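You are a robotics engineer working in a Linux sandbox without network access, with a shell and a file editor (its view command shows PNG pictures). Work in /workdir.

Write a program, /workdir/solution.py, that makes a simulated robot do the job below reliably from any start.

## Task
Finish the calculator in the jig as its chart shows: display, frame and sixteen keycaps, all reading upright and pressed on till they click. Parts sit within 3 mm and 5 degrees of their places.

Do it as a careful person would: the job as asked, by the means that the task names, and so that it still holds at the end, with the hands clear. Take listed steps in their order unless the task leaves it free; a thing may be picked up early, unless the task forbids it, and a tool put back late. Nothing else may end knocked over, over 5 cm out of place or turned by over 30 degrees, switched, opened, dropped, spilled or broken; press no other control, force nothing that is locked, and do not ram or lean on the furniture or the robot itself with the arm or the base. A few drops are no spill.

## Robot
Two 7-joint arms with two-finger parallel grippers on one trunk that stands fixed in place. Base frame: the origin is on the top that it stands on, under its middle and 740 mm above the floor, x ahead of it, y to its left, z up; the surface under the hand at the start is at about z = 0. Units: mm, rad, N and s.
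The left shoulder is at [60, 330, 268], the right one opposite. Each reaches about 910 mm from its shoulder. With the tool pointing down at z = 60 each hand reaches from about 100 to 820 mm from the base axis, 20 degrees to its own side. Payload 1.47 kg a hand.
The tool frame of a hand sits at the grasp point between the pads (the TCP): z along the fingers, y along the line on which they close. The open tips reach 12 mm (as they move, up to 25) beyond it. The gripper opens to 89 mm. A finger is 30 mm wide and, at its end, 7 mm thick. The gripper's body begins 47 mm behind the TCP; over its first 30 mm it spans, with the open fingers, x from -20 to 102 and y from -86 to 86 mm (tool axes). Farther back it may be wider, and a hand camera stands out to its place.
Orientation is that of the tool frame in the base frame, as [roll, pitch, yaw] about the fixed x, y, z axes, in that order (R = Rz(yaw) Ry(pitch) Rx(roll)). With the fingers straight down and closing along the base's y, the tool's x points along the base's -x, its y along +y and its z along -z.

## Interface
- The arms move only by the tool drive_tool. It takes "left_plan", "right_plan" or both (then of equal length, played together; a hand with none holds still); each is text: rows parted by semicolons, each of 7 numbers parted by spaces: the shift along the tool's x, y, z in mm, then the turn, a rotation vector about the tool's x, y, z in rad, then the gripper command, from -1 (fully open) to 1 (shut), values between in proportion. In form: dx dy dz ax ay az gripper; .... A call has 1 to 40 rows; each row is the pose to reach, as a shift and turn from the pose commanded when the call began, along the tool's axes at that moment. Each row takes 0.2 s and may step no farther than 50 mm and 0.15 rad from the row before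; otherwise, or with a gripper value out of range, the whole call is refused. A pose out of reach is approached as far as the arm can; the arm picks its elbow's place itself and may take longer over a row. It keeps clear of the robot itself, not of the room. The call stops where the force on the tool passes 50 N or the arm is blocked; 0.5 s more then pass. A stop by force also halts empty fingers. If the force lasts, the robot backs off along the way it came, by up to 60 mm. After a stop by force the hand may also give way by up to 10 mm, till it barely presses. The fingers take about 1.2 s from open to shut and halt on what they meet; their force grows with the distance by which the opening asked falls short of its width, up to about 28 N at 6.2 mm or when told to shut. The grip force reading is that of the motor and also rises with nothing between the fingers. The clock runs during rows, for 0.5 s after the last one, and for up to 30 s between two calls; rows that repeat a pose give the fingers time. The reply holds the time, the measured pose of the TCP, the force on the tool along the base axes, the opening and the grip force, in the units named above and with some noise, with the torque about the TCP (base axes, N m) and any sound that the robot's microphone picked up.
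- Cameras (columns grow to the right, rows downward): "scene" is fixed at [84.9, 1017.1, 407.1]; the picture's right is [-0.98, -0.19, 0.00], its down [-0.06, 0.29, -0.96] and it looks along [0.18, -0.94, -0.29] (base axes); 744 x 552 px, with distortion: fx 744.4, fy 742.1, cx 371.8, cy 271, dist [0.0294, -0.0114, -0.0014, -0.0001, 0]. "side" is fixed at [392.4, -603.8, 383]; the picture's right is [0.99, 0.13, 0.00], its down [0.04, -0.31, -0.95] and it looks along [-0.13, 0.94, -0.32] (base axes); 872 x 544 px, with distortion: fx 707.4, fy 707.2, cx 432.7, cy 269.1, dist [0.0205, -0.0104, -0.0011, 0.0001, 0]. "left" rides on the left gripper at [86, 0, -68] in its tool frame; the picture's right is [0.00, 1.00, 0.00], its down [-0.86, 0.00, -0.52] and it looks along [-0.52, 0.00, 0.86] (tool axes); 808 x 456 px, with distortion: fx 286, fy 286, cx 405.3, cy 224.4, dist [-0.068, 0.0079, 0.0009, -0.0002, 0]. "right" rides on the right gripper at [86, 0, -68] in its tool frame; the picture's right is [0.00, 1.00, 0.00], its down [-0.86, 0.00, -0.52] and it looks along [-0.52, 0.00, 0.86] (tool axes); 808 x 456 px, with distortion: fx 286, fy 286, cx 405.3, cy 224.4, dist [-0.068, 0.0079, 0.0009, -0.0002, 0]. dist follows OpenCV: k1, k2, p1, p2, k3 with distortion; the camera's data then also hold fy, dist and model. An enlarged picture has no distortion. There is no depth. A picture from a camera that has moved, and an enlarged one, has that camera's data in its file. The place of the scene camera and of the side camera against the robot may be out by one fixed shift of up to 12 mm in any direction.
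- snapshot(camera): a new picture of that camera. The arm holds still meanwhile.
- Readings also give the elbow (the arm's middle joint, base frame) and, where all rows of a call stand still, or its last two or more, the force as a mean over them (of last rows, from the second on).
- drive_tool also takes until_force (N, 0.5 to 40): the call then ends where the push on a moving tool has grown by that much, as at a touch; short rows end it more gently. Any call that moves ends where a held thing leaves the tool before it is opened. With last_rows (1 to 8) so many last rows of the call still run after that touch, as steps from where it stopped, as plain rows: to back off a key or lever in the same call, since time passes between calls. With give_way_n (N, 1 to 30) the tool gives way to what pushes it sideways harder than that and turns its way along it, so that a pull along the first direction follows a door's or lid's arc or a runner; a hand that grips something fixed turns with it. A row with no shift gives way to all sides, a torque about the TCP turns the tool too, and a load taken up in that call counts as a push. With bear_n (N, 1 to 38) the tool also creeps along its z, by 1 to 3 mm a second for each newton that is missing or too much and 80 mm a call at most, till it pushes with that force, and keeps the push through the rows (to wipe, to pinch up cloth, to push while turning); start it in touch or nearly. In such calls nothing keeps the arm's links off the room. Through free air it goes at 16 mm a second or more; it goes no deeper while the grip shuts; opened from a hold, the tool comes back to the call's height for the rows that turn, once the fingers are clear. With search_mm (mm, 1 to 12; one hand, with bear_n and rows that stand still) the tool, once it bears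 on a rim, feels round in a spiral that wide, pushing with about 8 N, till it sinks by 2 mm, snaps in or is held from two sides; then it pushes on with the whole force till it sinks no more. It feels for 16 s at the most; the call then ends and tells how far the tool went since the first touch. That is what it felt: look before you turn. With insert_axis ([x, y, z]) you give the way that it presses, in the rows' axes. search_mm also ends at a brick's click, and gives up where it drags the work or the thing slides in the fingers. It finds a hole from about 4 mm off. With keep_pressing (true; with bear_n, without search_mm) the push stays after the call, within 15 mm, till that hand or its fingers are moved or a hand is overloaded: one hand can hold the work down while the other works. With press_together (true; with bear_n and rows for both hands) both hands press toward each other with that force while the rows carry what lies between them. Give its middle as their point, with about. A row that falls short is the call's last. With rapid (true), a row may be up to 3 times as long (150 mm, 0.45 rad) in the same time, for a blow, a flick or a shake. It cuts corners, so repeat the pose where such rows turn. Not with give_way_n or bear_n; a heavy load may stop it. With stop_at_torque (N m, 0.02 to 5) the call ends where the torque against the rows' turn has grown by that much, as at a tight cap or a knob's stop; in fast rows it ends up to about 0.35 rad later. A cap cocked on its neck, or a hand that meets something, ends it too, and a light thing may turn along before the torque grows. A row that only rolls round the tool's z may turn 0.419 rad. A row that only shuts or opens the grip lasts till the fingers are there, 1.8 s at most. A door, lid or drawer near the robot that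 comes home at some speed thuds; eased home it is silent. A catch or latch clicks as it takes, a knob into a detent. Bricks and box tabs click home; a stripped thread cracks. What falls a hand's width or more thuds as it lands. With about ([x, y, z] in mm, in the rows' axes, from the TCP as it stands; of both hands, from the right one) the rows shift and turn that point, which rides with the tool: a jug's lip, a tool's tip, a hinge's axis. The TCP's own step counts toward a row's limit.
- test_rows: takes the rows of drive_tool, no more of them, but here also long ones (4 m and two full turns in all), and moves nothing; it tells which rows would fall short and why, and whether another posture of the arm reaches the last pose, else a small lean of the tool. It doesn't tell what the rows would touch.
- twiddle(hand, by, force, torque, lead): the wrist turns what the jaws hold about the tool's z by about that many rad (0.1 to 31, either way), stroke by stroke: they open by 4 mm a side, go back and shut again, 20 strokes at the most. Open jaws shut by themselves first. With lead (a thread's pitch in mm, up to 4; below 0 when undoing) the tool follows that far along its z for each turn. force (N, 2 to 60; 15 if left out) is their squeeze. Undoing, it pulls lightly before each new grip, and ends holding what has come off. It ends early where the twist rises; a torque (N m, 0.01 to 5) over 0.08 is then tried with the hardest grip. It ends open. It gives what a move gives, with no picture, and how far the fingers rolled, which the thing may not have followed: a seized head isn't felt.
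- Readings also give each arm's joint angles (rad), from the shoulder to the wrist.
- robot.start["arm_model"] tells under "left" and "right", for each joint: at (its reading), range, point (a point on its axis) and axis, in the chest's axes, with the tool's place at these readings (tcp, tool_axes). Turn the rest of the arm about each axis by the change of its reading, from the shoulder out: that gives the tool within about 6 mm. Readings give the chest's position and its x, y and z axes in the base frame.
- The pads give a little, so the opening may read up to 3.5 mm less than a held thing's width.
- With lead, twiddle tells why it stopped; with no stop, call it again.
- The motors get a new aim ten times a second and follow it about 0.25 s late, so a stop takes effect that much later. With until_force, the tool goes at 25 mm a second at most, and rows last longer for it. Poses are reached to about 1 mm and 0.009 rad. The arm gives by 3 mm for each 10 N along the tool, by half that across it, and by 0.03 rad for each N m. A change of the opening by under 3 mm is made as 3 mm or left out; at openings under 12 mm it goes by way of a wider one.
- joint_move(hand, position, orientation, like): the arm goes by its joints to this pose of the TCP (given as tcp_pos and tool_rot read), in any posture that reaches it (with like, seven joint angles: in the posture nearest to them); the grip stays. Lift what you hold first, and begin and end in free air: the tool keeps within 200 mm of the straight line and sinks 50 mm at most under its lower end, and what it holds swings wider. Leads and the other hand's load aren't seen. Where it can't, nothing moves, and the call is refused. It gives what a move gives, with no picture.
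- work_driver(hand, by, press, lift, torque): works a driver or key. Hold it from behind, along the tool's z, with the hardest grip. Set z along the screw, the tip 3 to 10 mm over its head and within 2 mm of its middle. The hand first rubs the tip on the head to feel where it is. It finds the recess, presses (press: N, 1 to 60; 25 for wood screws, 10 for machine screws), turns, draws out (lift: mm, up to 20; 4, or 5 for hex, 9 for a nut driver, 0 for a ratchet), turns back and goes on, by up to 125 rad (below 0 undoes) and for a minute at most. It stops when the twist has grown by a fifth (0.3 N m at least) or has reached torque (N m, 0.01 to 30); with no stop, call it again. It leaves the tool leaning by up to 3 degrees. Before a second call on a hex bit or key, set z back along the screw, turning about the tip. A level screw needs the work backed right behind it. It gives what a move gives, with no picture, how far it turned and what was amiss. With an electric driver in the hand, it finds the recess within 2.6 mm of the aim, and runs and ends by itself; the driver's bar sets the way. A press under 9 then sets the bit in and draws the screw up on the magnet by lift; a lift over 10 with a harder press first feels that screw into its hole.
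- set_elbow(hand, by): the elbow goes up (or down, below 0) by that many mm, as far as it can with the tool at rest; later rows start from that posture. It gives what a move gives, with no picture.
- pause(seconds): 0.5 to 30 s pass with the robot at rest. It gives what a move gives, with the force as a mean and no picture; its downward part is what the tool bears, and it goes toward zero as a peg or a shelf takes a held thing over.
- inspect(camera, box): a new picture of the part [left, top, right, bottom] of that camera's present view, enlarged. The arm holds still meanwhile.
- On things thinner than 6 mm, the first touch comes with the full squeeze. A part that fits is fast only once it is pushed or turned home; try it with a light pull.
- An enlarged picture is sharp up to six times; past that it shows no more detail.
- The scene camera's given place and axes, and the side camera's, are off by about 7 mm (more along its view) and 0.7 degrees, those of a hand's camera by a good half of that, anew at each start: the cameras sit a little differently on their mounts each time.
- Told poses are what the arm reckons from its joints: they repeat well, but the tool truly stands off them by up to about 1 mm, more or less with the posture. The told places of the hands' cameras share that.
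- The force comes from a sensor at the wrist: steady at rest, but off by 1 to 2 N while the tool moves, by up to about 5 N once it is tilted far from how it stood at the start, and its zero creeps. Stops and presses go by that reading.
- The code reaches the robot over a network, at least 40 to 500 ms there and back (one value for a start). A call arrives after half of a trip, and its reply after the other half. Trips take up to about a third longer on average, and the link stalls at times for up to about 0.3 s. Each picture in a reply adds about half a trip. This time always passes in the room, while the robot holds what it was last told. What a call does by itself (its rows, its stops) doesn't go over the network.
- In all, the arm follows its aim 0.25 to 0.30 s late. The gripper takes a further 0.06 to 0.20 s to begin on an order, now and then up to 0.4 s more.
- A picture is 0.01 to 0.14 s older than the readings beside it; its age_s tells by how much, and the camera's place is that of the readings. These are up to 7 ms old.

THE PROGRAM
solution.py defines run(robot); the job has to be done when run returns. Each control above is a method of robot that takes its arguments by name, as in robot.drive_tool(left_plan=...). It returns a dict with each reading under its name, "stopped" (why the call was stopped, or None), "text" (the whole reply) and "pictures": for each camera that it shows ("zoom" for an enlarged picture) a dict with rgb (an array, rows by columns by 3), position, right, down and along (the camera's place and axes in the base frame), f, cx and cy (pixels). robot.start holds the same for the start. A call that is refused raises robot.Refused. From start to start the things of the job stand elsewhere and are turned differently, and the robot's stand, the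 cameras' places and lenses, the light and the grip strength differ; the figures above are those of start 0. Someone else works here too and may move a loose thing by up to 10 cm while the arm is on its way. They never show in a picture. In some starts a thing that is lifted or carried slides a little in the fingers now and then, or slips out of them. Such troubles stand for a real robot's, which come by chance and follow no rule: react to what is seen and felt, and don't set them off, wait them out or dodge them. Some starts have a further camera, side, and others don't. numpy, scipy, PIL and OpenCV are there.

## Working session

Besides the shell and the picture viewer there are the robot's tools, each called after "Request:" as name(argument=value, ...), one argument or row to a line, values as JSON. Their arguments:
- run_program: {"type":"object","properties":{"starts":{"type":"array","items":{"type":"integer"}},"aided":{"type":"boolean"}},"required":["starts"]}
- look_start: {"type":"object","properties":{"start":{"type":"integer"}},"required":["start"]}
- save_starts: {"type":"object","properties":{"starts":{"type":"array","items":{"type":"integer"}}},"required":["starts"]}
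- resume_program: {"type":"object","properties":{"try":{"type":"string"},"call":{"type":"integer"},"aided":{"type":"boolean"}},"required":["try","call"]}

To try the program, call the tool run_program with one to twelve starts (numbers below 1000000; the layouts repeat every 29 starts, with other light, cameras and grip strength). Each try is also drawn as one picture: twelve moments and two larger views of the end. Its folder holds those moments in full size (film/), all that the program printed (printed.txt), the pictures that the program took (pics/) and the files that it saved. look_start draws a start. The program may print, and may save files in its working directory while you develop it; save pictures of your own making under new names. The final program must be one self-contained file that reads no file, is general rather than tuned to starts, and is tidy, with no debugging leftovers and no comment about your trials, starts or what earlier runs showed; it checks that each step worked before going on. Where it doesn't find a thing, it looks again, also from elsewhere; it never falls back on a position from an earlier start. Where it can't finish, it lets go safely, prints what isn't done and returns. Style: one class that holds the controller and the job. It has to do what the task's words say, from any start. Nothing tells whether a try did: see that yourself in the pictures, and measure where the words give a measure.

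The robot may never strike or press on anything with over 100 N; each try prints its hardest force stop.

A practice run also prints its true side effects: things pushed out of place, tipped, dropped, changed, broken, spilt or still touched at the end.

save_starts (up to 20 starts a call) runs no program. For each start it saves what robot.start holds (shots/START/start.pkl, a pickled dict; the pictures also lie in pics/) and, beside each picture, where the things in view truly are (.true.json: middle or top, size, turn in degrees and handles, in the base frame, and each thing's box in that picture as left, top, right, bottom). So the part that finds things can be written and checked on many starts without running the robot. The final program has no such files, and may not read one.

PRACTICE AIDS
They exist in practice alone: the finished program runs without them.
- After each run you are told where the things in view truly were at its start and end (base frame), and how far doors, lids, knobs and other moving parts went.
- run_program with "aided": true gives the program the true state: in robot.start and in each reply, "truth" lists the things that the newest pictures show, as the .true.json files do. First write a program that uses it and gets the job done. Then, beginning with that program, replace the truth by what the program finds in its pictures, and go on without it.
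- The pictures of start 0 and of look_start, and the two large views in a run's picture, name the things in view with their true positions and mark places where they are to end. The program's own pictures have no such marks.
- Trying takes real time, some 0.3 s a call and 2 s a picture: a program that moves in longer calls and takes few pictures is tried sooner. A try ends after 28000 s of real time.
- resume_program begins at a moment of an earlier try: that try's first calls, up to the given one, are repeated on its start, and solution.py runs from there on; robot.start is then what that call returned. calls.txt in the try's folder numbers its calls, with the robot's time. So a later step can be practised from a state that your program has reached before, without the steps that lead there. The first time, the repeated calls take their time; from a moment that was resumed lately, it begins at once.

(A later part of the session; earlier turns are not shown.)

```bash
cd /workdir; wc -l dev/vision.py dev/job.py; cat dev/vision.py
```

```text
  599 dev/vision.py
  685 dev/job.py
 1284 total
"""Finishes the calculator kit: display, frame and sixteen keycaps."""

from functools import cache
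from itertools import combinations, product
from types import SimpleNamespace

import cv2
import numpy as np
from scipy.ndimage import map_coordinates
from scipy.optimize import least_squares
from scipy.spatial import cKDTree
from scipy.spatial.transform import Rotation

PI = np.pi
UP = np.array([0.0, 0.0, 1.0])

# The kit. Board axes: origin under the keypad's middle, x toward the display, y to the left.
# A part's pose is that of the middle of its top face, with x the way its print reads up.
KEYPAD = "789/456x123-C0=+"
STEMS = np.array([[(1.5 - row) * 29, (1.5 - col) * 28, 27.8] for row in range(4) for col in range(4)])
SIZE = {"display": (32, 100, 11), "frame": (44, 112, 14), **dict.fromkeys(KEYPAD, (19, 19, 13))}
SEAT = {"display": (99.5, 0, 32), "frame": (99.5, 0, 35),
        **{key: (x, y, 38) for key, (x, y, _) in zip(KEYPAD, STEMS)}}
FRAME_SOLID = [((side * 19.5, 0, -7), (2.5, 56, 7)) for side in (-1, 1)] + [
    ((0, side * 53.5, -7), (22, 2.5, 7)) for side in (-1, 1)] + [
    ((side * 17.75, 0, -1), (4.25, 56, 1)) for side in (-1, 1)] + [
    ((0, side * 51, -1), (22, 5, 1)) for side in (-1, 1)]
JIG = ((-77, -81, -10), (141, 81, 22))
NEXT_BENCH = ((-110, -500, -10), (180, -292, 20))
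CHART_HALF_WIDTH = 214
CORNERS = np.array(list(product((-0.5, 0.5), repeat=3)))
EDGES = np.array([(a, b) for a in range(8) for b in range(a) if a ^ b in (1, 2, 4)])

# The print of each key: stroke width and strokes, as "right,up" in mm from its middle.
GLYPHS = {
    "7": (1.5, "-2.5,5.5 2.6,5.4 0.2,0.9 -0.7,-1.1 -0.9,-2.7"),
    "8": (1.4, "-1.2,1.5 -2.6,3.7 -1.7,5.4 0.7,5.7 2.3,4.3 1.2,1.7 -1.2,1.7 -2.7,-0.2 "
               "-2.2,-2.2 -0.2,-2.9 1.9,-2.2 2.5,-0.2 0.9,1.8"),
    "9": (1.5, "2.4,1.5 -1,0.7 -2.5,1.8 -2.5,4.6 -0.4,5.7 1.7,4.9 2.4,1 1.5,-2 -0.6,-2.8 -2.3,-1.9"),
    "/": (1.8, "-3.4,2.1 3,2.1 | -0.3,5.3 -0.3,5.1 | -0.3,-0.9 -0.2,-1.1"),
    "4": (1.4, "1.6,-2.8 1.6,5.6 0.5,5.3 -3.2,-0.6 3,-0.8"),
    "5": (1.5, "2.1,5.7 -2.1,5.6 -2.4,1.8 0.8,2.4 2.5,1 2.1,-1.9 -0.4,-2.9 -2.5,-1.6"),
    "6": (1.5, "-2.6,1.3 0.6,2.1 2.3,1 2.1,-1.8 0.1,-2.8 -1.9,-1.9 -2.7,1.5 -1.9,4.8 0.2,5.7 1.9,4.8"),
    "x": (1.7, "-2.7,4.7 2.7,-0.6 | 2.7,4.7 -2.7,-0.6"),
    "1": (1.6, "-2.2,4.5 0.4,5.6 0.3,-2.7 | -2.2,-2.7 2.7,-2.7"),
    "2": (1.5, "-2.5,4.3 -0.8,5.7 1.8,5.1 2.2,2.8 -2,-1.3 -2.7,-2.6 2.4,-2.7"),
    "3": (1.5, "-2.5,4.4 -0.6,5.7 1.9,5 2,2.8 -0.2,1.5 2.3,0.2 2.1,-2.1 -0.7,-2.8 -2.7,-1.4"),
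    "-": (2.3, "-2.5,1.4 2.6,1.4"),
    "C": (1.5, "3.1,3.9 1.3,5.1 -1.5,4.8 -3,3 -2.9,-0.4 -1.3,-2 1.4,-2.2 3.1,-0.9"),
    "0": (1.6, "-0.5,5.6 -2,4.7 -2.6,1.1 -1.9,-2 0,-2.8 1.7,-1.9 2.3,1.1 1.9,4.5 0.7,5.5"),
    "=": (1.4, "-2.4,3.9 2.4,3.9 | -2.4,0.6 2.4,0.6"),
    "+": (1.8, "-3,2 3,2 | 0,5.1 0,-1.1"),
}
BAR = (0.9, "-5.5,-6.42 5.5,-6.42")

# The robot: the axis of each arm, round posts as (axis, radius, height), and the bracket between them.
ARM_AXIS = {"left": np.array([60.0, 330.0]), "right": np.array([60.0, -330.0])}
POSTS = [(axis, radius, height) for axis in ARM_AXIS.values() for radius, height in ((64, 13), (52, 300))] + [
    (np.zeros(2), 58, 85)]
BRACKET = ((-130, -40, 70), (75, 40, 125))
# The left arm keeps its hand out of an upright capsule round its base: the lower sphere's middle and radius.
KEPT_CLEAR = ((77, 330, 51), 65)
MOST_TWIST = 2.95
MOST_TRIES = 90


def wrap(angle):
    return (angle + PI) % (2 * PI) - PI


def spin(x=0.0, y=0.0, z=0.0):
    """The rotation matrix of a rotation vector."""
    return cv2.Rodrigues(np.array([x, y, z], float))[0]


def rigid(position, rotation=np.eye(3)):
    pose = np.eye(4)
    pose[:3, :3], pose[:3, 3] = rotation, position
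    return pose


def level(x, y, z, yaw=0.0):
    return rigid((x, y, z), spin(z=yaw))


def offset(change):
    """The pose of a shift and a rotation vector."""
    return rigid(change[:3], spin(*change[3:]))


def change_of(pose):
    return np.r_[pose[:3, 3], Rotation.from_matrix(pose[:3, :3]).as_rotvec()]


def between(start, goal, step):
    """Poses on the straight way to the goal, none farther from the last than step mm or a row's turn."""
    change = change_of(np.linalg.inv(start) @ goal)
    rows = int(max(np.linalg.norm(change[:3]) / step, np.linalg.norm(change[3:]) / 0.13)) + 1
    return [start @ offset(change * row / rows) for row in range(1, rows + 1)]


def carry(pose, points):
    return np.asarray(points, float) @ pose[:3, :3].T + pose[:3, 3]


def yaw_of(pose):
    return np.arctan2(pose[1, 0], pose[0, 0])


def camera_view(picture, mount, balance):
    """A picture with its camera's data, corrected for the camera's seat and colour cast."""
    axes = np.stack([picture["right"], picture["down"], picture["along"]], 1)
    return SimpleNamespace(
        rgb=cv2.GaussianBlur((picture["rgb"] * balance).astype(np.float32), (0, 0), 0.7),
        pose=rigid(picture["position"], axes) @ offset(mount),
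        focal=np.array([picture["f"], picture.get("fy", picture["f"])]),
        centre=np.array([picture["cx"], picture["cy"]]), dist=picture.get("dist"))


def project(view, points):
    seen = (points - view.pose[:3, 3]) @ view.pose[:3, :3]
    flat = seen[..., :2] / np.maximum(seen[..., 2:], 1.0)
    if view.dist is not None:
        k1, k2, p1, p2, k3 = view.dist
        x, y = flat[..., 0], flat[..., 1]
        r = x * x + y * y
        flat = np.stack([x * k + 2 * p1 * x * y + p2 * (r + 2 * x * x),
                         y * k + p1 * (r + 2 * y * y) + 2 * p2 * x * y], -1)
    return view.centre + view.focal * flat


def colours(view, points):
    """The picture's colours at a grid or list of points; black outside the picture."""
    pixels = project(view, points).astype(np.float32)
    rgb = cv2.remap(view.rgb, pixels.reshape(len(points), -1, 2), None, cv2.INTER_LINEAR)
    return rgb.reshape(points.shape)


def grey(rgb):
    return (rgb[..., 0] + rgb[..., 1] + rgb[..., 2]) / 765


def red(rgb):
    r, g, b = rgb[..., 0], rgb[..., 1], rgb[..., 2]
    return np.clip((r - np.maximum(g, b) - 2 * np.maximum(g - b, 0)) / (r + 20), 0, 1)


def teal(rgb):
    r, g, b = rgb[..., 0], rgb[..., 1], rgb[..., 2]
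    return np.clip((np.minimum(g, b) - r - 0.5 * np.maximum(abs(g - b) - 0.15 * g, 0)) / (g + 4), 0.08, 0.3)


def lit_teal(rgb):
    return (rgb[..., 1] - rgb[..., 0]) / 255


def plane(low, high, step, z=0.0):
    x, y = np.meshgrid(*(np.arange(a, b + step / 2, step) for a, b in zip(low, high)), indexing="ij")
    return np.stack([x, y, np.full_like(x, z)], -1)


def pattern(points, values, tone, levelled=True):
    """What a tone is to read at points of a part, up to brightness, contrast and, if levelled, even shading."""
    flat = points.reshape(-1, 3)
    shading = np.linalg.qr(np.c_[np.ones(len(flat)), flat[:, :2 * levelled]])[0]
    made = SimpleNamespace(points=points, tone=tone, shading=shading)
    made.values = normalised(made, values)
    return made


def normalised(pat, values):
    values = values.ravel() - pat.shading @ (pat.shading.T @ values.ravel())
    return values / np.sqrt(values @ values + 1e-5 * len(values))


def edges(values, faint):
    """A grid's fine detail at even contrast, which shade and glare hardly change."""
    detail = values - cv2.GaussianBlur(values, (0, 0), 4)
    return detail / np.sqrt(cv2.GaussianBlur(detail * detail, (0, 0), 6) + faint ** 2)


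def print_edges(rgb):
    return edges(grey(rgb), 0.035)


def screen_edges(rgb):
    return edges(grey(rgb) + (rgb[..., 1] - rgb[..., 2]) / 128, 0.03)


def soft(inside, blur):
    return 0.5 + 0.5 * np.tanh(inside / (2 * blur))


def patch(points, x_range, half_y, blur):
    x, y = points[..., 0], points[..., 1]
    return soft(np.minimum(np.minimum(x - x_range[0], x_range[1] - x), half_y - abs(y)), blur)


def ink(points, width, strokes):
    spots = np.stack([-points[..., 1], points[..., 0]], -1)
    away = np.full(points.shape[:-1], np.inf)
    for stroke in strokes.split("|"):
        corners = np.array([corner.split(",") for corner in stroke.split()], float)
        for a, b in zip(corners, corners[1:]):
            along = np.clip((spots - a) @ (b - a) / ((b - a) @ (b - a)), 0, 1)
            away = np.minimum(away, np.linalg.norm(spots - a - along[..., None] * (b - a), axis=-1))
    return soft(width / 2 - away, 0.22)


def shadow(points, solid, eye, blur):
    """Which points of a grid lie in the outline of a solid made of boxes, seen from eye."""
    rays = points - eye + 1e-6
    hit = np.zeros(points.shape[:-1], bool)
    for middle, half in solid:
        a, b = (np.subtract(middle, half) - eye) / rays, (np.add(middle, half) - eye) / rays
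        hit |= np.minimum(a, b).max(-1) < np.maximum(a, b).min(-1)
    return cv2.GaussianBlur(hit.astype(float), (0, 0), blur)


def make_patterns():
    face = plane((-8, -8), (8, 8), 0.4)
    made = {key: pattern(face, (-1 if key.isdigit() else 1) * (ink(face, *GLYPHS[key]) + ink(face, *BAR)), grey)
            for key in KEYPAD}
    made["key underside"] = pattern(face, -patch(face, (-3, 3), 3, 0.3), grey)
    strip = plane((-2.2, -8.4), (2.2, 8.4), 0.2)
    made["bar"] = pattern(strip, ink(strip - (6.42, 0, 0), *BAR), grey)
    face = plane((-14.7, -48.3), (14.7, 48.3), 0.7)
    screen = patch(face, (-7.7, 11.5), 44, 0.3) + 0.4 * patch(face, (-12.2, -8.3), 9, 0.3)
    made["display"] = pattern(face, edges(0.4 * screen, 0.03), screen_edges)
    sockets = patch(abs(face) - (0, 38, 0), (-3, 3), 3, 0.3)
    made["display underside"] = pattern(face, edges(-0.05 * sockets, 0.03), screen_edges)
    face = plane((-28, -62), (28, 62), 1.0)
    made["frame"] = pattern(face, shadow(face, FRAME_SOLID, 1e4 * UP, 2), teal)
    made["display bar"] = pattern(face, -patch(face, (-12, 12), 50, 2), grey)
    made["frame bar"] = pattern(face, patch(face, (-10, 10), 56, 2), teal)
    face = np.vstack([plane((12, -40), (20.5, 40), 0.5) * (side, 1, 1) for side in (-1, 1)])
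    for name, inside in (("frame face", 13.5), ("frame underside", 17)):
        made[name] = pattern(face, -patch(face, (-inside, inside), 50, 0.3), lit_teal)
    face = plane((-58, -56), (58, 56), 1.0)
    away = np.linalg.norm(face[:, :, None, :2] - STEMS[:, :2], axis=-1).min(-1)
    made["keypad"] = pattern(face, soft(3.5 - away, 0.8), red)
    face = plane((-5, -250), (5, 250), 1.0)
    made["chart"] = pattern(face, patch(face, (0, 50), CHART_HALF_WIDTH, 0.8), grey, False)
    return made


PATTERNS = make_patterns()
SIDES = np.array([plane((-0.48, -0.48), (0.48, 0.48), 0.04, side) for side in (-0.5, 0.5)])


def looks_of(name, view, pose):
    """The pattern of a part at about this pose; the frame's is its outline from this camera."""
    if name != "frame":
        return PATTERNS[name]
    eye = carry(np.linalg.inv(pose), view.pose[:3, 3])
    face = plane((-35, -70), (35, 70), 0.35)
    inside = shadow(face, FRAME_SOLID, eye, 1.2)
    near = abs(cv2.GaussianBlur(inside, (0, 0), 7) - 0.5) < 0.42
    return pattern(face[::2, ::2][near[::2, ::2]], inside[::2, ::2][near[::2, ::2]], teal)


def likeness(name, view, pose):
    """The pattern of a part's top as this picture shows it."""
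    x, y, _ = SIZE[name]
    step, tone = (0.2, print_edges) if name in KEYPAD else (0.4, screen_edges)
    face = plane((1.5 - x / 2, 1.5 - y / 2), (x / 2 - 1.5, y / 2 - 1.5), step)
    return pattern(face, tone(colours(view, carry(pose, face))), tone)


def reading(view, pat, pose):
    return normalised(pat, pat.tone(colours(view, carry(pose, pat.points))))


def match(view, pat, pose):
    return reading(view, pat, pose) @ pat.values


def fit(view, pat, pose, free=(0, 1, 5)):
    """Refines a pose along the free ones of its own shifts and turns; gives the match and the pose."""
    axes, points = np.eye(6)[list(free)], pat.points.reshape(-1, 3)[::37]
    still, *moved = (project(view, carry(pose @ offset(axis / 1000), points)).ravel() for axis in (np.zeros(6), *axes))
    mixes, sizes, _ = np.linalg.svd(moved - still, full_matrices=False)
    steps = 0.2 * np.linalg.norm(moved[0] - still) * (mixes / sizes).T @ axes
    for _ in range(25):
        here = reading(view, pat, pose)
        slopes = np.stack([reading(view, pat, pose @ offset(step)) - reading(view, pat, pose @ offset(-step))
                           for step in steps], 1) / 2
        change = np.linalg.lstsq(slopes, pat.values / max(here @ pat.values, 0.4) - here, rcond=None)[0]
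        pose = pose @ offset(change / max(1.0, abs(change).max() / 6) @ steps)
        if abs(change).max() < 0.1:
            break
    return match(view, pat, pose), pose


def scan(view, pat, low, high, z, yaws, step, least, either_sign=False):
    """Level poses within a rectangle at height z where a pattern shows, the best first."""
    points = pat.points.reshape(-1, 3)
    reach = int(np.ceil(np.linalg.norm(points, axis=1).max() / step))
    grid = plane(np.subtract(low, reach * step), np.add(high, reach * step), step, z)
    image = pat.tone(colours(view, grid)).astype(np.float32)
    best, best_yaw = np.zeros((2, *image.shape), np.float32)
    for yaw in yaws:
        cells = tuple(np.rint(points @ spin(z=yaw).T / step).astype(int)[:, :2].T + reach)
        kernel, weight = np.zeros((2, 2 * reach + 1, 2 * reach + 1), np.float32)
        np.add.at(kernel, cells, pat.values / np.sqrt(len(pat.values)))
        np.add.at(weight, cells, 1 / len(pat.values))
        spread = cv2.filter2D(image * image, -1, weight) - cv2.filter2D(image, -1, weight) ** 2
        score = cv2.filter2D(image, -1, kernel) / np.sqrt(np.maximum(spread, 0) + 2e-4)
        score = abs(score) if either_sign else score
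        best_yaw[score > best] = yaw
        best = np.maximum(best, score)
    best, best_yaw, grid = (array[reach:-reach, reach:-reach] for array in (best, best_yaw, grid))
    peaks = (best > least) & (best == cv2.dilate(best, np.ones((reach | 1, reach | 1), np.uint8)))
    order = np.argsort(-best[peaks])
    return [level(*spot, yaw) for spot, yaw in zip(grid[peaks][order], best_yaw[peaks][order])]


def read_keys(view, low, high):
    """The poses of the keys that lie print up on the table within a rectangle, by name."""
    prints = np.array([PATTERNS[key].values for key in KEYPAD])
    found = []
    for bar in scan(view, PATTERNS["bar"], low, high, SIZE["0"][2], np.arange(0, PI, PI / 24), 0.6, 0.5, True):
        for pose in (bar @ level(6.42, 0, 0), bar @ level(-6.42, 0, 0, PI)):
            for least in (0.5, 0.7):
                scores = prints @ reading(view, PATTERNS["0"], pose)
                if scores.max() < least:
                    break
                key = KEYPAD[scores.argmax()]
                score, pose = fit(view, PATTERNS[key], pose)
            else:
                found.append((score, key, pose))
    keys = {}
    for score, key, pose in sorted(found, key=lambda entry: -entry[0]):
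        apart = all(np.linalg.norm(pose[:2, 3] - other[:2, 3]) > 15 for other in keys.values())
        if score > 0.8 and apart and key not in keys:
            keys[key] = pose
    return keys


def label_contrast(view, pose):
    """How much lettering shows where the display has its label, under the screen."""
    return abs(np.diff(grey(colours(view, carry(pose, plane((-12, -9), (-8.5, 9), 0.25)))), axis=1)).mean()


def read_long_part(view, name, low, high):
    """The pose of the display or the frame, by name, if it lies on the table within a rectangle."""
    best, found = 0.76, {}
    for rough in scan(view, PATTERNS[name], low, high, SIZE[name][2], np.arange(0, PI, PI / 36), 1.5, 0.4)[:4]:
        pat = looks_of(name, view, rough)
        pose = max((rough @ level(x, y, 0) for x in range(-8, 9, 2) for y in range(-8, 9, 2)),
                   key=lambda moved: match(view, pat, moved))
        for _ in range(2):
            score, pose = fit(view, looks_of(name, view, pose), pose)
        if name == "display":
            pose = max((pose, pose @ level(3.8, 0, 0, PI)), key=lambda turned: label_contrast(view, turned))
            score, pose = fit(view, looks_of(name, view, pose), pose)
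        if score > best:
            best, found = score, {name: pose}
    return found


def read_parts(view, name, low, high):
    """The poses of the named part and of the keys around it within a rectangle."""
    return read_keys(view, low, high) | ({} if name in KEYPAD else read_long_part(view, name, low, high))


def stem_spot(view, point):
    """Where the red stem near this point stands by the picture, or None."""
    for _ in range(3):
        grid = plane(point[:2] - 7, point[:2] + 7, 0.25, point[2])
        weight = np.clip((red(colours(view, grid)) - 0.2) / 0.2, 0, 1)
        if not 15 < weight.sum() / 16 < 90:
            return None
        point = (grid * weight[..., None]).sum((0, 1)) / weight.sum()
    return point


def edge_map(view, blur):
    """At each pixel the edge's direction as a complex number of twice its angle, and up to 1 long."""
    image = np.sqrt(np.maximum(view.rgb, 0))
    slope = cv2.Sobel(image, cv2.CV_32F, 1, 0) + 1j * cv2.Sobel(image, cv2.CV_32F, 0, 1)
    turns = (slope ** 2).sum(-1) / ((abs(slope) ** 2).sum(-1) + 3)
    both = cv2.GaussianBlur(np.dstack([turns.real, turns.imag]).astype(np.float32), (0, 0), blur)
    both[[0, -1]] = both[:, [0, -1]] = 0
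    return both.view(np.complex64)[..., 0]


def outline_match(views, maps, size, middles, turns):
    """How well the visible edges of boxes with these middles and rotations lie on edges in the views."""
    corners = middles[:, None] + (CORNERS * (np.array(size) - 0.4)) @ turns.transpose(0, 2, 1)
    along = np.linspace(0.12, 0.88, 6, dtype=np.float32)
    total = 0
    for view, edge in zip(views, maps):
        eye = np.einsum("nj,njk->nk", view.pose[:3, 3] - middles, turns) / size
        shown = (eye[:, None] * CORNERS[EDGES].sum(1)).max(-1) > 0.5
        pixels = project(view, corners).astype(np.float32).view(np.complex64)[..., 0]
        start, run = pixels[:, EDGES[:, 0]], pixels[:, EDGES[:, 1]] - pixels[:, EDGES[:, 0]]
        spots = start[..., None] + run[..., None] * along + (0.5 + 0.5j)
        found = edge[np.clip(spots.imag.astype(int), 0, edge.shape[0] - 1),
                     np.clip(spots.real.astype(int), 0, edge.shape[1] - 1)].mean(-1)
        length = abs(run) + 1e-3
        total = total - (shown * (found * run.conj() ** 2).real / length).sum(1) / (shown * length).sum(1)
    return total / len(views)


def key_colour(name, rgb):
    r, g, b = np.moveaxis(rgb, -1, 0)
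    if name.isdigit():
        light = rgb.min(-1)
        return light / np.percentile(light, 99)
    return np.clip(2 * (r - b if name == "C" else b - r) / (r + b + 20), 0, 1) * (g > 0.3 * r)


def scale_at(view, point):
    """Pixels to the mm."""
    return view.focal[0] / np.linalg.norm(point - view.pose[:3, 3])


def colour_match(views, name, spots):
    """How much a key's colour shows around each spot in all the views."""
    total = 0
    for view in views:
        scale = scale_at(view, spots.mean(0))
        tone = cv2.dilate(key_colour(name, view.rgb).astype(np.float32), np.ones((int(2 * scale) | 1,) * 2))
        tone = cv2.GaussianBlur(tone, (0, 0), 3.5 * scale)
        total = total + map_coordinates(tone, project(view, spots).T[::-1], order=0)
    return total / len(views)


def rough_boxes(views, name, spots, rng, count=40000):
    """Many guesses at a fallen part's middle and rotation, near those spots where its looks show."""
    if name in KEYPAD:
        best = spots[np.argsort(-colour_match(views, name, spots))[:600]]
        return rng.choice(best, count) + rng.normal(0, 1, (count, 3)), Rotation.random(count, rng).as_matrix()
    low, high, yaws = spots.min(0)[:2], spots.max(0)[:2], np.arange(0, PI, PI / 30)
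    flat, on_edge = level(0, 0, -SIZE[name][2] / 2), rigid(-UP * SIZE[name][0] / 2, spin(y=PI / 2))
    ways = ((name, flat), (name + " bar", flat), (name + " bar", on_edge))
    seen = [pose @ under for view, z, (looks, under) in product(views, (14, 28, 42), ways)
            for pose in scan(view, PATTERNS[looks], low, high, z, yaws, 2.5, 0.25)[:2]]
    poses = rng.choice(np.array(seen + [rigid(spots.mean(0))]), count)
    leans = Rotation.from_rotvec(rng.normal(0, (0.17, 0.2, 0.06), (count, 3))).as_matrix()
    return poses[:, :3, 3] + rng.normal(0, 3.5, (count, 3)), poses[:, :3, :3] @ leans


def find_box(views, name, spots):
    """The match and the middle's pose of the box of a part's size, at one of the spots, that fits the views best."""
    size, rng, free = SIZE[name], np.random.default_rng(0), cKDTree(spots)
    middles, turns = rough_boxes(views, name, spots, rng)
    levers = np.maximum(np.roll(size, 1), np.roll(size, 2)) / 2

    def rated(middles, turns):
        return outline_match(views, maps, size, middles, turns) * np.isfinite(free.query(middles, distance_upper_bound=3.5)[0])

    for blur, kept, tries, rounds in ((1.6, 500, 8, 10), (0.9, 120, 12, 10), (0.4, 30, 24, 14)):
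        maps = [edge_map(view, blur * scale_at(view, spots.mean(0))) for view in views]
        scores = rated(middles, turns)
        best = np.argsort(-scores)[:kept]
        scores, middles, turns = scores[best], middles[best], turns[best]
        for stride in np.geomspace(blur, blur / 3, rounds):
            shifts, swings = rng.normal(0, stride, (2, kept * tries, 3))
            moved = np.repeat(middles, tries, 0) + shifts
            turned = np.repeat(turns, tries, 0) @ Rotation.from_rotvec(swings / levers).as_matrix()
            new = rated(moved, turned)
            pick = new.reshape(kept, tries).argmax(1) + tries * np.arange(kept)
            better = new[pick] > scores
            scores[better], middles[better], turns[better] = (array[pick[better]] for array in (new, moved, turned))
    return scores.max(), rigid(middles[scores.argmax()], turns[scores.argmax()])


def face_match(views, pat, pose):
    """The best match of a pattern on a face among the views that see the face."""
    best = 0.0
    for view in views:
        eye = carry(np.linalg.inv(pose), view.pose[:3, 3])
        if eye[2] > 0.15 * np.linalg.norm(eye):
            shifts = plane((-1.6, -1.6), (1.6, 1.6), 0.8).reshape(-1, 3)
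            best = max(best, *(match(view, pat, pose @ rigid(shift)) for shift in shifts))
    return best


def top_of(views, name, box):
    """The pose of a found box's top face: the one that looks most like the part's top and least like its underside."""
    rise, over = level(0, 0, SIZE[name][2] / 2), rigid((0, 0, 0), spin(x=PI))
    top = PATTERNS["frame face" if name == "frame" else name]
    underside = PATTERNS["key underside" if name in KEYPAD else name + " underside"]
    turns = [level(0, 0, 0, yaw) for yaw in np.arange(0, 2 * PI, PI / 2 if name in KEYPAD else PI)]
    return max((box @ rise, box @ over @ rise), key=lambda face: max(
        face_match(views, top, face @ turn) for turn in turns) - face_match(views, underside, face))


def tool_pose(position, heading, pitch=0.0):
    """Fingers down with the camera toward heading; a positive pitch raises the camera."""
    return rigid(position, spin(z=heading) @ np.diag([1.0, -1.0, -1.0]) @ spin(y=pitch))


def tip_reach(opening):
    return np.sqrt(55 ** 2 - (opening / 2 - 9) ** 2) - 30


def box_points(low, high, spacing):
    """Points over the surface of a box."""
    axes = [np.linspace(a, b, int(np.ceil((b - a) / spacing)) + 1) for a, b in zip(low, high)]
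    points = np.stack(np.meshgrid(*axes), -1).reshape(-1, 3)
    return points[((points == low) | (points == high)).any(1)]


@cache
def finger_points(opening):
    inner, tip = opening / 2, tip_reach(opening)
    finger = np.vstack([box_points((-15, inner, tip - 11), (15, inner + 7, tip), 4),
                        box_points((-15, inner, -15), (15, inner + 13, tip - 11), 10),
                        box_points((-18, inner, -45), (18, inner + 28, -15), 20)])
    return np.vstack([finger, finger * (1, -1, 1)])


@cache
def hand_points(opening):
    """The surface of the gripper, its camera and the wrist, in the tool's axes."""
    links = 55 + 0.35 * opening
    return np.vstack([finger_points(opening),
                      box_points((-20, -links, -75), (20, links, -45), 22),
                      box_points((-27, -52, -85), (27, 52, -45), 22),
                      box_points((-55, -52, -280), (40, 52, -85), 33),
                      box_points((66, -20, -90), (104, 20, -47), 20),
                      box_points((40, -15, -150), (80, 15, -90), 30)])


def block(pose, low, high):
    """An obstacle: a box between two corners in the axes of a pose."""
    return np.linalg.inv(pose @ rigid(np.add(low, high) / 2)), np.subtract(high, low) / 2


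def part_block(name, pose):
    x, y, z = SIZE[name]
    return block(pose, (-x / 2, -y / 2, -z), (x / 2, y / 2, 0))


def part_points(name, spacing=10):
    x, y, z = SIZE[name]
    return box_points((-x / 2, -y / 2, -z), (x / 2, y / 2, 0), spacing)


def middle_of(name, pose):
    return carry(pose, (0, 0, -SIZE[name][2] / 2))


def lies_flat(name, pose):
    return pose[2, 2] > 0.99 and abs(pose[2, 3] - SIZE[name][2]) < 2.5


def upper_face(name, pose, eased):
    """In a part's own axes, the pose of its face that looks most nearly up, with a share of its tilt taken off."""
    turns = [spin(x=quarter * PI / 2) for quarter in range(4)] + [spin(y=PI / 2), spin(y=-PI / 2)]
    turn = max(turns, key=lambda rotation: pose[2, :3] @ rotation[:, 2])
    turn, height = spin(*eased * np.cross(turn[:, 2], pose[2, :3])) @ turn, abs(turn[:, 2]) @ SIZE[name]
    return rigid((turn[:, 2] * height - UP * SIZE[name][2]) / 2, turn)


def make_grasp(name, face, turn, pitch, slide, bite, gap):
    """A part's pose in the tool when taken over a face at this turn, lean, shift along the pads and depth."""
    tips = face @ level(0, 0, -bite, turn) @ tool_pose((slide, 0, 0), 0, pitch)
    width = abs(tips[:3, 1]) @ SIZE[name]
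    return SimpleNamespace(name=name, width=width, opening=width + gap, looks=None,
                           pose=np.linalg.inv(tips @ rigid((0, 0, -tip_reach(width)))))


def pad_area(grasp):
    """How much of the part's sides the pads cover: the lesser of the two areas."""
    size, axis = SIZE[grasp.name], abs(grasp.pose[1, :3]).argmax()
    sides = np.roll(SIDES, axis + 1, -1) - UP / 2
    x, _, z = np.moveaxis(carry(grasp.pose, sides * size), -1, 0)
    return ((abs(x) < 15) & (z < tip_reach(grasp.width))).mean((1, 2)).min() * np.prod(size) / size[axis]


def release_lean(grasp):
    """The hand's lean that brings a held part nearest to upright, and the tilt that is left."""
    x, y, z = top = grasp.pose[:3, 2]
    if abs(y) > 0.8:
        lean = tool_pose((0, 0, 0), 0) @ rigid((0, 0, 0), spin(x=-0.5 * np.sign(y)))
    else:
        lean = tool_pose((0, 0, 0), 0, np.clip(np.arctan2(x, -z), -0.65, 0.9 if grasp.name in KEYPAD else 1.2))
    return lean, np.arccos(np.clip(lean[2, :3] @ top, -1, 1))


def backed_off(tool, rise=35):
    return tool @ rigid((0, 0, rise / tool[2, 2]))


def clearance(points, blocks):
    """The least distance from the points to the blocks and to the robot itself; below 0 inside."""
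    least = np.linalg.norm(np.minimum(points - KEPT_CLEAR[0], (np.inf, np.inf, 0)), axis=1).min() - KEPT_CLEAR[1]
    for inverse, half in blocks:
        out = abs(inverse[:3, :3] @ points.T + inverse[:3, 3:]) - half[:, None]
        least = min(least, (np.linalg.norm(np.maximum(out, 0), axis=0) + np.minimum(out.max(0), 0)).min())
    for axis, radius, height in POSTS:
        out = np.maximum(np.linalg.norm(points[:, :2] - axis, axis=1) - radius, points[:, 2] - height)
        least = min(least, out.min())
    return least
```

```bash
cd /workdir; sed -n 1,420p dev/job.py
```

```text
class Assembler:
    """Controls the robot and builds the calculator."""

    def __init__(self, robot):
        self.robot = robot
        self.state = dict(robot.start)
        self.hand = "left"
        self.opening = 88.9
        self.mount = np.zeros(6)
        self.balance = np.ones(3)
        self.lens = None
        self.perch = None
        self.perches = []
        self.board = None
        self.chart = None
        self.loose = {}
        self.missed = {}
        self.failed = []
        self.seated = {}
        self.held = None
        self.clicks = 0
        self.tries = 0

    # Moving

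    def tool(self):
        rotation = Rotation.from_euler("xyz", self.state[self.hand + "_tool_rot"]).as_matrix()
        return rigid(self.state[self.hand + "_tcp_pos"], rotation)

    def push(self):
        """The upward force on the tool."""
        return self.state[self.hand + "_ft_force"][2]

    def bearing(self, position):
        x, y = np.asarray(position)[:2] - ARM_AXIS[self.hand]
        return np.arctan2(y, x)

    def twist(self, pose):
        """How far the camera is turned from pointing away from the arm's axis."""
        return wrap(yaw_of(pose) - self.bearing(pose[:3, 3]))

    def plan_text(self, changes):
        grip = np.clip(1 - self.opening / 44.45, -1, 1)
        rows = (" ".join(f"{value:.4f}" for value in (*change, grip)) for change in changes)
        return {self.hand + "_plan": "; ".join(rows)}

    def changes_to(self, poses):
        back = np.linalg.inv(self.tool())
        changes, before = [], np.zeros(3)
        for pose in poses:
            shift, turn = np.split(change_of(back @ pose), 2)
            other = turn * (1 - 2 * PI / max(np.linalg.norm(turn), 1e-6))
            before = min((turn, other), key=lambda vector: np.linalg.norm(vector - before))
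            changes.append(np.r_[shift, before])
        return changes

    def drive(self, changes, **options):
        """Runs rows, and notes catches that take or give and a lost part; tells whether they ran to their end."""
        way = carry(self.tool(), np.array(changes)[:, :3])
        self.state.update(self.robot.drive_tool(**self.plan_text(changes), **options))
        heard = self.state["text"].partition("heard:")[2].partition("\n")[0]
        self.clicks += heard.count("snap") - heard.count("pop")
        if self.held and ("left the tool" in (self.state["stopped"] or "") or self.state[self.hand + "_width"] < 9):
            row = np.linalg.norm(way - self.tool()[:3, 3], axis=1).argmin()
            self.missed[self.held.name] = way[max(row - 1, 0)]
            self.held = None
            return False
        return not self.state["stopped"]

    def set_opening(self, opening):
        rows = 2 + int(abs(opening - self.state[self.hand + "_width"]) / 14)
        self.opening = opening
        self.drive([np.zeros(6)] * rows)

    def move_elbow(self, by):
        self.state.update(self.robot.set_elbow(hand=self.hand, by=by))

    def short_of(self, goal):
        change = self.changes_to([goal])[0]
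        return max(np.linalg.norm(change[:3]), 150 * np.linalg.norm(change[3:]))

    def glide(self, goal, step=30.0, **options):
        """Goes straight to a pose nearby, shifting the elbow if the arm falls short; tells whether it got there."""
        for by in (0, -40, -60, 200):
            if by:
                self.move_elbow(by)
            if not self.drive(self.changes_to(between(self.tool(), goal, step))[:40], **options):
                return False
            if self.short_of(goal) < 3.5 or self.push() > 6:
                break
        return self.short_of(goal) < 3.5

    def follow(self, way):
        """Goes through the poses; tells whether the last one was reached."""
        poses = [pose for start, goal in zip([self.tool()] + way, way) for pose in between(start, goal, 42)]
        for first in range(0, len(poses), 22):
            leg = poses[first:first + 22]
            if not self.drive(self.changes_to(leg + leg[-1:])):
                return False
            if self.short_of(leg[-1]) > 5 and not (self.short_of(leg[-1]) < 50 and self.glide(leg[-1], 15)):
                return False
        return True

    def open_ground(self, position):
        """The nearest place where the hand can turn clear of the chart, the bracket and its own arm."""
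        x, y, z = position
        if z < 200 and self.chart is not None:
            x = min(x, self.chart[0, 3] - 100)
        x = max(x, min(200, 400 - abs(y)))
        out = np.array([x, y]) - ARM_AXIS[self.hand]
        return np.r_[ARM_AXIS[self.hand] + out * max(1, 225 / np.linalg.norm(out)), z]

    def route(self, goal):
        """Poses that lead out to open ground, turn the upright hand there, pass over the jig and end at the goal."""
        start = self.tool()
        wrist = self.state[self.hand + "_joint angles"][6] * np.sign(ARM_AXIS[self.hand][1])
        twists, leans = [self.twist(start), self.twist(goal)], np.arcsin([start[2, 0], 0, 0, goal[2, 0]])
        if abs(twists[0]) > MOST_TWIST:
            twists[0] = wrist + wrap(twists[0] - wrist)
        out, back = self.open_ground(start[:3, 3]), self.open_ground(goal[:3, 3])
        places = np.vstack([np.linspace(start[:3, 3], out, 40), [out] * 20,
                            [self.open_ground(place) for place in np.linspace(out, back, 200)],
                            [back] * 20, np.linspace(back, goal[:3, 3], 40)])
        pitch = np.interp(range(len(places)), (40, 60, 260, 280), leans)
        heading = np.interp(range(len(places)), (60, 260), twists) + np.unwrap([self.bearing(at) for at in places])
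        if self.board is not None:
            lowest = min(start[2, 3], goal[2, 3]) if self.held else places[:, 2]
            places[1:-1, 2] = np.maximum(lowest, self.safe_height(places) + 35 * abs(leans).max())[1:-1]
        effort = np.maximum(np.linalg.norm(np.diff(places, axis=0), axis=1) / (26 if self.held else 36),
                            np.hypot(np.diff(heading), np.diff(pitch)) / 0.115)
        effort = np.r_[0, np.cumsum(effort + 1e-6)]
        marks = np.linspace(0, effort[-1], int(effort[-1]) + 2)[1:-1]
        way = np.array([np.interp(marks, effort, column) for column in (*places.T, heading, pitch)]).T
        return [tool_pose(row[:3], *row[3:]) for row in way] + [goal]

    def off_jig(self, places):
        """How far outside the jig's outline places lie; 0 over it."""
        spots = carry(np.linalg.inv(self.board), places)
        return np.linalg.norm((spots - np.clip(spots, *JIG))[..., :2], axis=-1)

    def safe_height(self, places):
        """The lowest height of the tool at which it and its load pass over the loose parts and the jig."""
        reach = 65 if self.held and self.held.name not in KEYPAD else 30
        return np.interp(self.off_jig(places), (reach, reach + 30), (80, 53))

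    def travel(self, goal):
        return self.follow(self.route(goal))

    def can_follow(self, poses):
        every = len(poses) // 30 + 1
        changes = self.changes_to(poses)
        reply = self.robot.test_rows(**self.plan_text(changes[every - 1:-3:every] + changes[-3:]))
        return "fall short" not in reply["text"]

    # Looking

    def view_of(self, picture):
        """A picture of the hand's camera as a view, with the tool's pose at that moment."""
        view = camera_view(picture, self.mount, self.balance)
        self.perches.append(change_of(np.linalg.inv(self.tool()) @ view.pose @ np.linalg.inv(offset(self.mount))))
        self.perch = offset(np.mean(self.perches, axis=0)) @ offset(self.mount)
        view.tool = view.pose @ np.linalg.inv(self.perch)
        return view

    def wide_view(self):
        self.lens = self.view_of(self.robot.snapshot(camera=self.hand)["pictures"][self.hand])
        return self.lens

    def close_view(self, points, margin=6):
        """An enlarged view that takes in the points."""
        lens = SimpleNamespace(**{**vars(self.lens), "pose": self.tool() @ self.perch})
        pixels, size = project(lens, points.reshape(-1, 3)), np.array(lens.rgb.shape[1::-1])
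        middle = (pixels.min(0) + pixels.max(0)) / 2
        half = np.maximum(np.ptp(pixels, axis=0) / 2 + margin, (68, 38))
        low = np.clip(middle - half, 0, size - 40)
        box = [int(v) for v in (*low, *np.clip(middle + half, low + 39, size - 1))]
        return self.view_of(self.robot.inspect(camera=self.hand, box=box)["pictures"]["zoom"])

    def find_keypad(self, view, low, high):
        for pose in scan(view, PATTERNS["keypad"], low, high, STEMS[0, 2], np.radians(range(-40, 41, 4)), 2, 0.6):
            score, pose = fit(view, PATTERNS["keypad"], pose)
            if score > 0.7:
                return level(*pose[:2, 3], 0, yaw_of(pose))
        return None

    def find_board(self):
        """Parks the right arm, then looks along the table for the keypad's stems."""
        self.hand = "right"
        self.glide(rigid((0, 0, max(0, 330 - self.tool()[2, 3]))) @ self.tool())
        self.travel(tool_pose((300, -480, 340), 0.5))
        self.hand = "left"
        self.glide(rigid((0, 0, max(0, 300 - self.tool()[2, 3]))) @ self.tool())
        for y in (400, 170, 630, 280, 510, -60):
            self.travel(tool_pose((330, y, 300), PI / 2))
            view = self.wide_view()
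            self.board = self.find_keypad(view, (180, y - 180), (480, y + 100))
            if self.board is not None:
                return
        raise RuntimeError("the calculator board was not found")

    def calibrate(self):
        """Measures the board and the camera's seat together from views of the stems from all round."""
        middle = self.board[:3, 3]
        outward = self.bearing(middle)
        sights = []
        for twist, height, aside in ((2.3, 130, 0), (1.4, 160, -50), (0.2, 200, -130), (0, 130, 0),
                                     (-0.2, 200, 130), (-1.4, 160, 50), (-2.3, 130, 0)):
            if not self.travel(tool_pose(middle + spin(z=outward) @ (0, aside, height), outward + twist)):
                continue
            view = self.close_view(carry(self.board, STEMS), 36)
            seen = self.find_keypad(view, middle[:2] - 25, middle[:2] + 25)
            if seen is None:
                continue
            spots = [stem_spot(view, stem) for stem in carry(seen, STEMS)]
            shown = [index for index, spot in enumerate(spots) if spot is not None]
            sights.append((view, STEMS[shown], project(view, np.reshape([spots[index] for index in shown], (-1, 3)))))
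            plate = np.median(colours(view, carry(seen, plane((-60, -60), (75, 60), 3, 21))), axis=(0, 1))
            if len(sights) == 1:
                balance = plate.mean() / plate
        if len(sights) < 4:
            raise RuntimeError("the stems could not be measured")

        def misses(guess):
            board, seat = level(guess[0], guess[1], 0, guess[2]), offset(guess[3:])
            return np.concatenate([
                (project(SimpleNamespace(**{**vars(view), "pose": view.pose @ seat}), carry(board, stems))
                 - pixels).ravel() for view, stems, pixels in sights])

        best = least_squares(misses, np.r_[middle[:2], yaw_of(self.board), np.zeros(6)], loss="soft_l1").x
        self.board, self.mount, self.balance = level(best[0], best[1], 0, best[2]), best[3:], balance

    def find_chart(self):
        """Finds the foot of the leaning chart; unseen, it is taken to stand right behind the jig."""
        self.chart = self.board @ level(200, 0, 0)
        low, high = self.chart[:2, 3] - (10, 90), self.chart[:2, 3] + (60, 90)
        yaws = yaw_of(self.board) + np.radians(np.arange(-9, 9.1, 0.75))
        for place in ((160, 0, 300), (120, -40, 340), (120, 40, 260)):
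            self.travel(tool_pose(carry(self.board, place), yaw_of(self.board)))
            view = self.wide_view()
            for pose in scan(view, PATTERNS["chart"], low, high, 0, yaws, 2, 0.65):
                self.chart = fit(view, PATTERNS["chart"], pose)[1]
                return

    def note(self, found):
        """Keeps the poses of parts that were seen lying on the table."""
        for name, pose in found.items():
            if name not in self.seated and self.off_jig(pose[:3, 3]) > 0:
                self.loose[name] = pose

    def survey(self, side):
        """Looks over the whole work area in strips, with the camera to one side of the hand."""
        near, far = 10, self.board[0, 3] + 300
        middle = (near + far) / 2
        for y in self.board[1, 3] + (-220, 0, 220):
            if not self.travel(tool_pose((310, y + 25 * side, 235), side * PI / 2)):
                continue
            view = self.wide_view()
            for name in {"display", "frame"} - set(self.seated):
                self.note(read_long_part(view, name, (near, y - 140), (far, y + 140)))
            for ranges in product(((near, middle), (middle, far)), ((y - 115, y), (y, y + 115))):
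                low, high = np.transpose(ranges)
                self.note(read_keys(self.close_view(plane(low - 10, high + 10, 10, 13)), low, high))

    def look_all_round(self, name, spot):
        """Looks from four sides for a part near a spot, however it has come to lie."""
        reach = 75 if name in KEYPAD else 100
        low, high = spot[:2] - reach, spot[:2] + reach
        place = self.open_ground((spot[0], spot[1], 150))
        twists = np.array([2.4, 0.8, -0.8, -2.4]) * np.copysign(1, self.twist(self.tool()))
        self.opening = 88.9
        views = [self.close_view(plane(low, high, 25, 20)) for twist in twists
                 if self.travel(tool_pose(place, self.bearing(place) + twist))]
        for one, other in combinations([read_parts(view, name, low, high) for view in views], 2):
            self.note({part: pose for part, pose in one.items()
                       if part in other and np.linalg.norm(pose[:3, 3] - other[part][:3, 3]) < 2})
        if len(views) > 1 and not (name in KEYPAD and name in self.loose):
            score, box = find_box(views, name, self.resting_places(name, low, high))
            pose = top_of(views, name, box)
            if score > 0.6 and not (name in self.loose and lies_flat(name, pose)):
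                self.loose[name] = pose

    def resting_places(self, name, low, high):
        """Where within a rectangle a part's middle may lie: on the table or the jig, apart from like parts."""
        spots = np.vstack([plane(low, high, 2.5, z).reshape(-1, 3) for z in np.arange(7, 48, 2.5)])
        gap, height = self.off_jig(spots), spots[:, 2]
        spots = spots[np.where(gap > 12, height < 23, (height > 26) | (gap > 0))]
        for part, pose in (self.loose | {part: self.seat(part) for part in self.seated}).items():
            if part != name and (part in KEYPAD) == (name in KEYPAD):
                spots = spots[np.linalg.norm(spots - middle_of(part, pose), axis=1) > 14]
        return spots

    def locate(self, name):
        """Makes sure that a loose part's place is known, looking ever farther from where it was missed."""
        spot = self.missed.pop(name, None)
        if name not in self.loose and spot is not None:
            self.look_all_round(name, spot)
        for side in (1, -1):
            if name not in self.loose:
                self.survey(side)
        places = carry(self.board, plane((-130, -210), (150, 210), 140).reshape(-1, 3))
        for place in sorted(places, key=lambda at: np.linalg.norm(at - (self.board[:3, 3] if spot is None else spot))):
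            if name not in self.loose:
                self.look_all_round(name, place)
        return name in self.loose

    def look_closely(self, grasp):
        """Measures a part on the table, and its neighbours, from just above; tells whether the grasp still suits."""
        name = grasp.name
        planned = self.loose.pop(name)
        spot, reach = planned[:2, 3], 32 if name in KEYPAD else 50
        if name in KEYPAD:
            view = self.close_view(plane(spot - 40, spot + 40, 10, 13))
        else:
            view = self.close_view(carry(planned, part_points(name)), 30)
        self.note(read_parts(view, name, spot - reach, spot + reach))
        if name not in self.loose:
            return False
        if name == "frame" and self.loose[name][:3, 0] @ planned[:3, 0] < 0:
            self.loose[name] = self.loose[name] @ level(0, 0, 0, PI)
        pose = self.loose[name]
        grasp.looks = None if name == "frame" else likeness(name, view, pose)
        change = change_of(np.linalg.inv(planned) @ pose)
        return (np.linalg.norm(change[:3]) < 6 and np.linalg.norm(change[3:]) < 0.1
                and self.room_for(grasp, pose, self.obstacles(name)) > 0)

    def look_at_grip(self, grasp, pose):
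        """Measures the gripped part while it still lies on the table; tells whether it is as planned."""
        view = self.close_view(carry(pose, part_points(grasp.name)), 22)
        pat = grasp.looks or looks_of(grasp.name, view, pose)
        shifts = plane((-3, -1.8), (3, 1.8), 0.6).reshape(-1, 3) @ spin(z=yaw_of(view.tool)).T
        pose = max((rigid(shift) @ pose for shift in shifts), key=lambda tried: match(view, pat, tried))
        score, pose = fit(view, pat, pose)
        grasp.pose = np.linalg.inv(view.tool) @ pose
        grasp.looks = grasp.looks and likeness(grasp.name, view, pose)
        return score > 0.7

    def look_at_held(self, view):
        """Measures how far the held part has slid or swung between the pads; tells whether it shows there."""
        grasp = self.held
        tool, middle, swing = view.tool, grasp.pose[:3, 3], 3 + int(abs(grasp.pose[1, 1]) > 0.7)
        pat = grasp.looks or looks_of(grasp.name, view, tool @ grasp.pose)
        for least, depths, tilts in ((0.78, (0,), (0,)), (0.7, (-4, 0, 4, 8), np.arange(-0.45, 0.46, 0.15))):
            tries = [tool @ rigid(middle + (slide, 0, depth), spin(y=tilt)) @ rigid(-middle) @ grasp.pose
                     for slide in np.arange(-12, 12.1, 0.6) for depth in depths for tilt in tilts]
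            pose = max(tries, key=lambda tried: match(view, pat, tried))
            for _ in range(2):
                score, pose = fit(view, grasp.looks or looks_of(grasp.name, view, pose), pose, (0, 1, 2, swing))
            if score > least:
                grasp.pose = np.linalg.inv(tool) @ pose
                return True
        return False

    def take_aim(self):
        """From above the seat: the tool's pose that has the held part home, or None if it or the stems are unseen."""
        name = self.held.name
        stems = carry(self.board, STEMS[[KEYPAD.index(name)] if name in KEYPAD else range(4)])
        view = self.close_view(np.vstack([carry(self.tool() @ self.held.pose, part_points(name)), stems]), 26)
        shifts = [spot - stem for stem in stems if (spot := stem_spot(view, stem)) is not None]
        if not (self.look_at_held(view) and shifts):
            return None
        return rigid(np.median(shifts, axis=0)) @ self.seat(name) @ np.linalg.inv(self.held.pose)

    def seen_in_place(self):
        """The fitted parts that show at their seats, print upright, from one side or another."""
        seen = set()
        for twist in (1.6, 0, -1.6):
            if len(seen) < len(self.seated) and self.travel(
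                    tool_pose(carry(self.board, (30, 0, 190)), self.bearing(self.board[:3, 3]) + twist)):
                view = self.close_view(carry(self.board, box_points(*JIG, 50)), 12)
                for name in set(self.seated) - seen:
                    seat = self.seat(name)
                    score, pose = fit(view, looks_of(name, view, seat), seat)
                    change = change_of(np.linalg.inv(seat) @ pose)
                    if score > 0.6 and np.linalg.norm(change[:3]) < 3 and abs(change[5]) < np.radians(5):
                        seen.add(name)
        return seen

    # Planning

    def seat(self, name):
        return self.board @ level(*SEAT[name])

    def obstacles(self, without):
        leaning = self.chart @ rigid((0, 0, 0), spin(y=PI / 6))
        return [block(np.eye(4), *BRACKET),
                block(leaning, (-5, -CHART_HALF_WIDTH - 10, -20), (200, CHART_HALF_WIDTH + 10, 320)),
                block(self.board, *JIG),
                block(self.board, (-52, -50, 0), (52, 50, 25)),
                block(self.board, *NEXT_BENCH),
                *(block(self.board @ rigid(stem), (-3, -3, -5), (3, 3, 3)) for stem in STEMS),
                *(part_block(name, pose) for name, pose in self.loose.items() if name != without),
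                *(part_block(name, self.seat(name)) for name in self.seated)]

    def room_for(self, grasp, part_pose, blocks):
        """The hand's least clearance at a part, open and shut, and on its last stretch from open ground."""
        tool = part_pose @ np.linalg.inv(grasp.pose)
        points = hand_points(round(grasp.opening))
        there = carry(tool, np.vstack([points, finger_points(round(grasp.width))]))
        if abs(self.twist(tool)) > MOST_TWIST or there[:, 2].min() < 1:
            return -np.inf
        above = backed_off(tool)
        way = [tool_pose(place, self.twist(above) + self.bearing(place), np.arcsin(above[2, 0]))
               for place in np.linspace(above[:3, 3], self.open_ground(above[:3, 3]), 4)[1:3]]
        return min(clearance(there, blocks),
                   clearance(np.vstack([carry(pose, points) for pose in (above, *way)]), blocks[:2]))

    def suits_seat(self, grasp, margin):
        """Whether the hand would stand nearly upright at the seat, its fingers a margin off the fitted parts."""
        tool = self.seat(grasp.name) @ np.linalg.inv(grasp.pose)
        fitted = [part_block(name, self.seat(name)) for name in self.seated]
        return (abs(tool[2, 0]) < 0.3 and abs(self.twist(tool)) < MOST_TWIST - 0.05 * margin
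                and clearance(carry(tool, finger_points(round(grasp.width))), fitted) > margin)

    def reaches(self, tool, margin=0):
        """Whether the arm gets to a pose of the tool from above, and a margin nearer to its own axis."""
        inward = rigid(spin(z=self.bearing(tool[:3, 3])) @ (-margin, 0, 0))
        return self.can_follow(self.route(backed_off(tool)) + [tool, inward @ tool])
```

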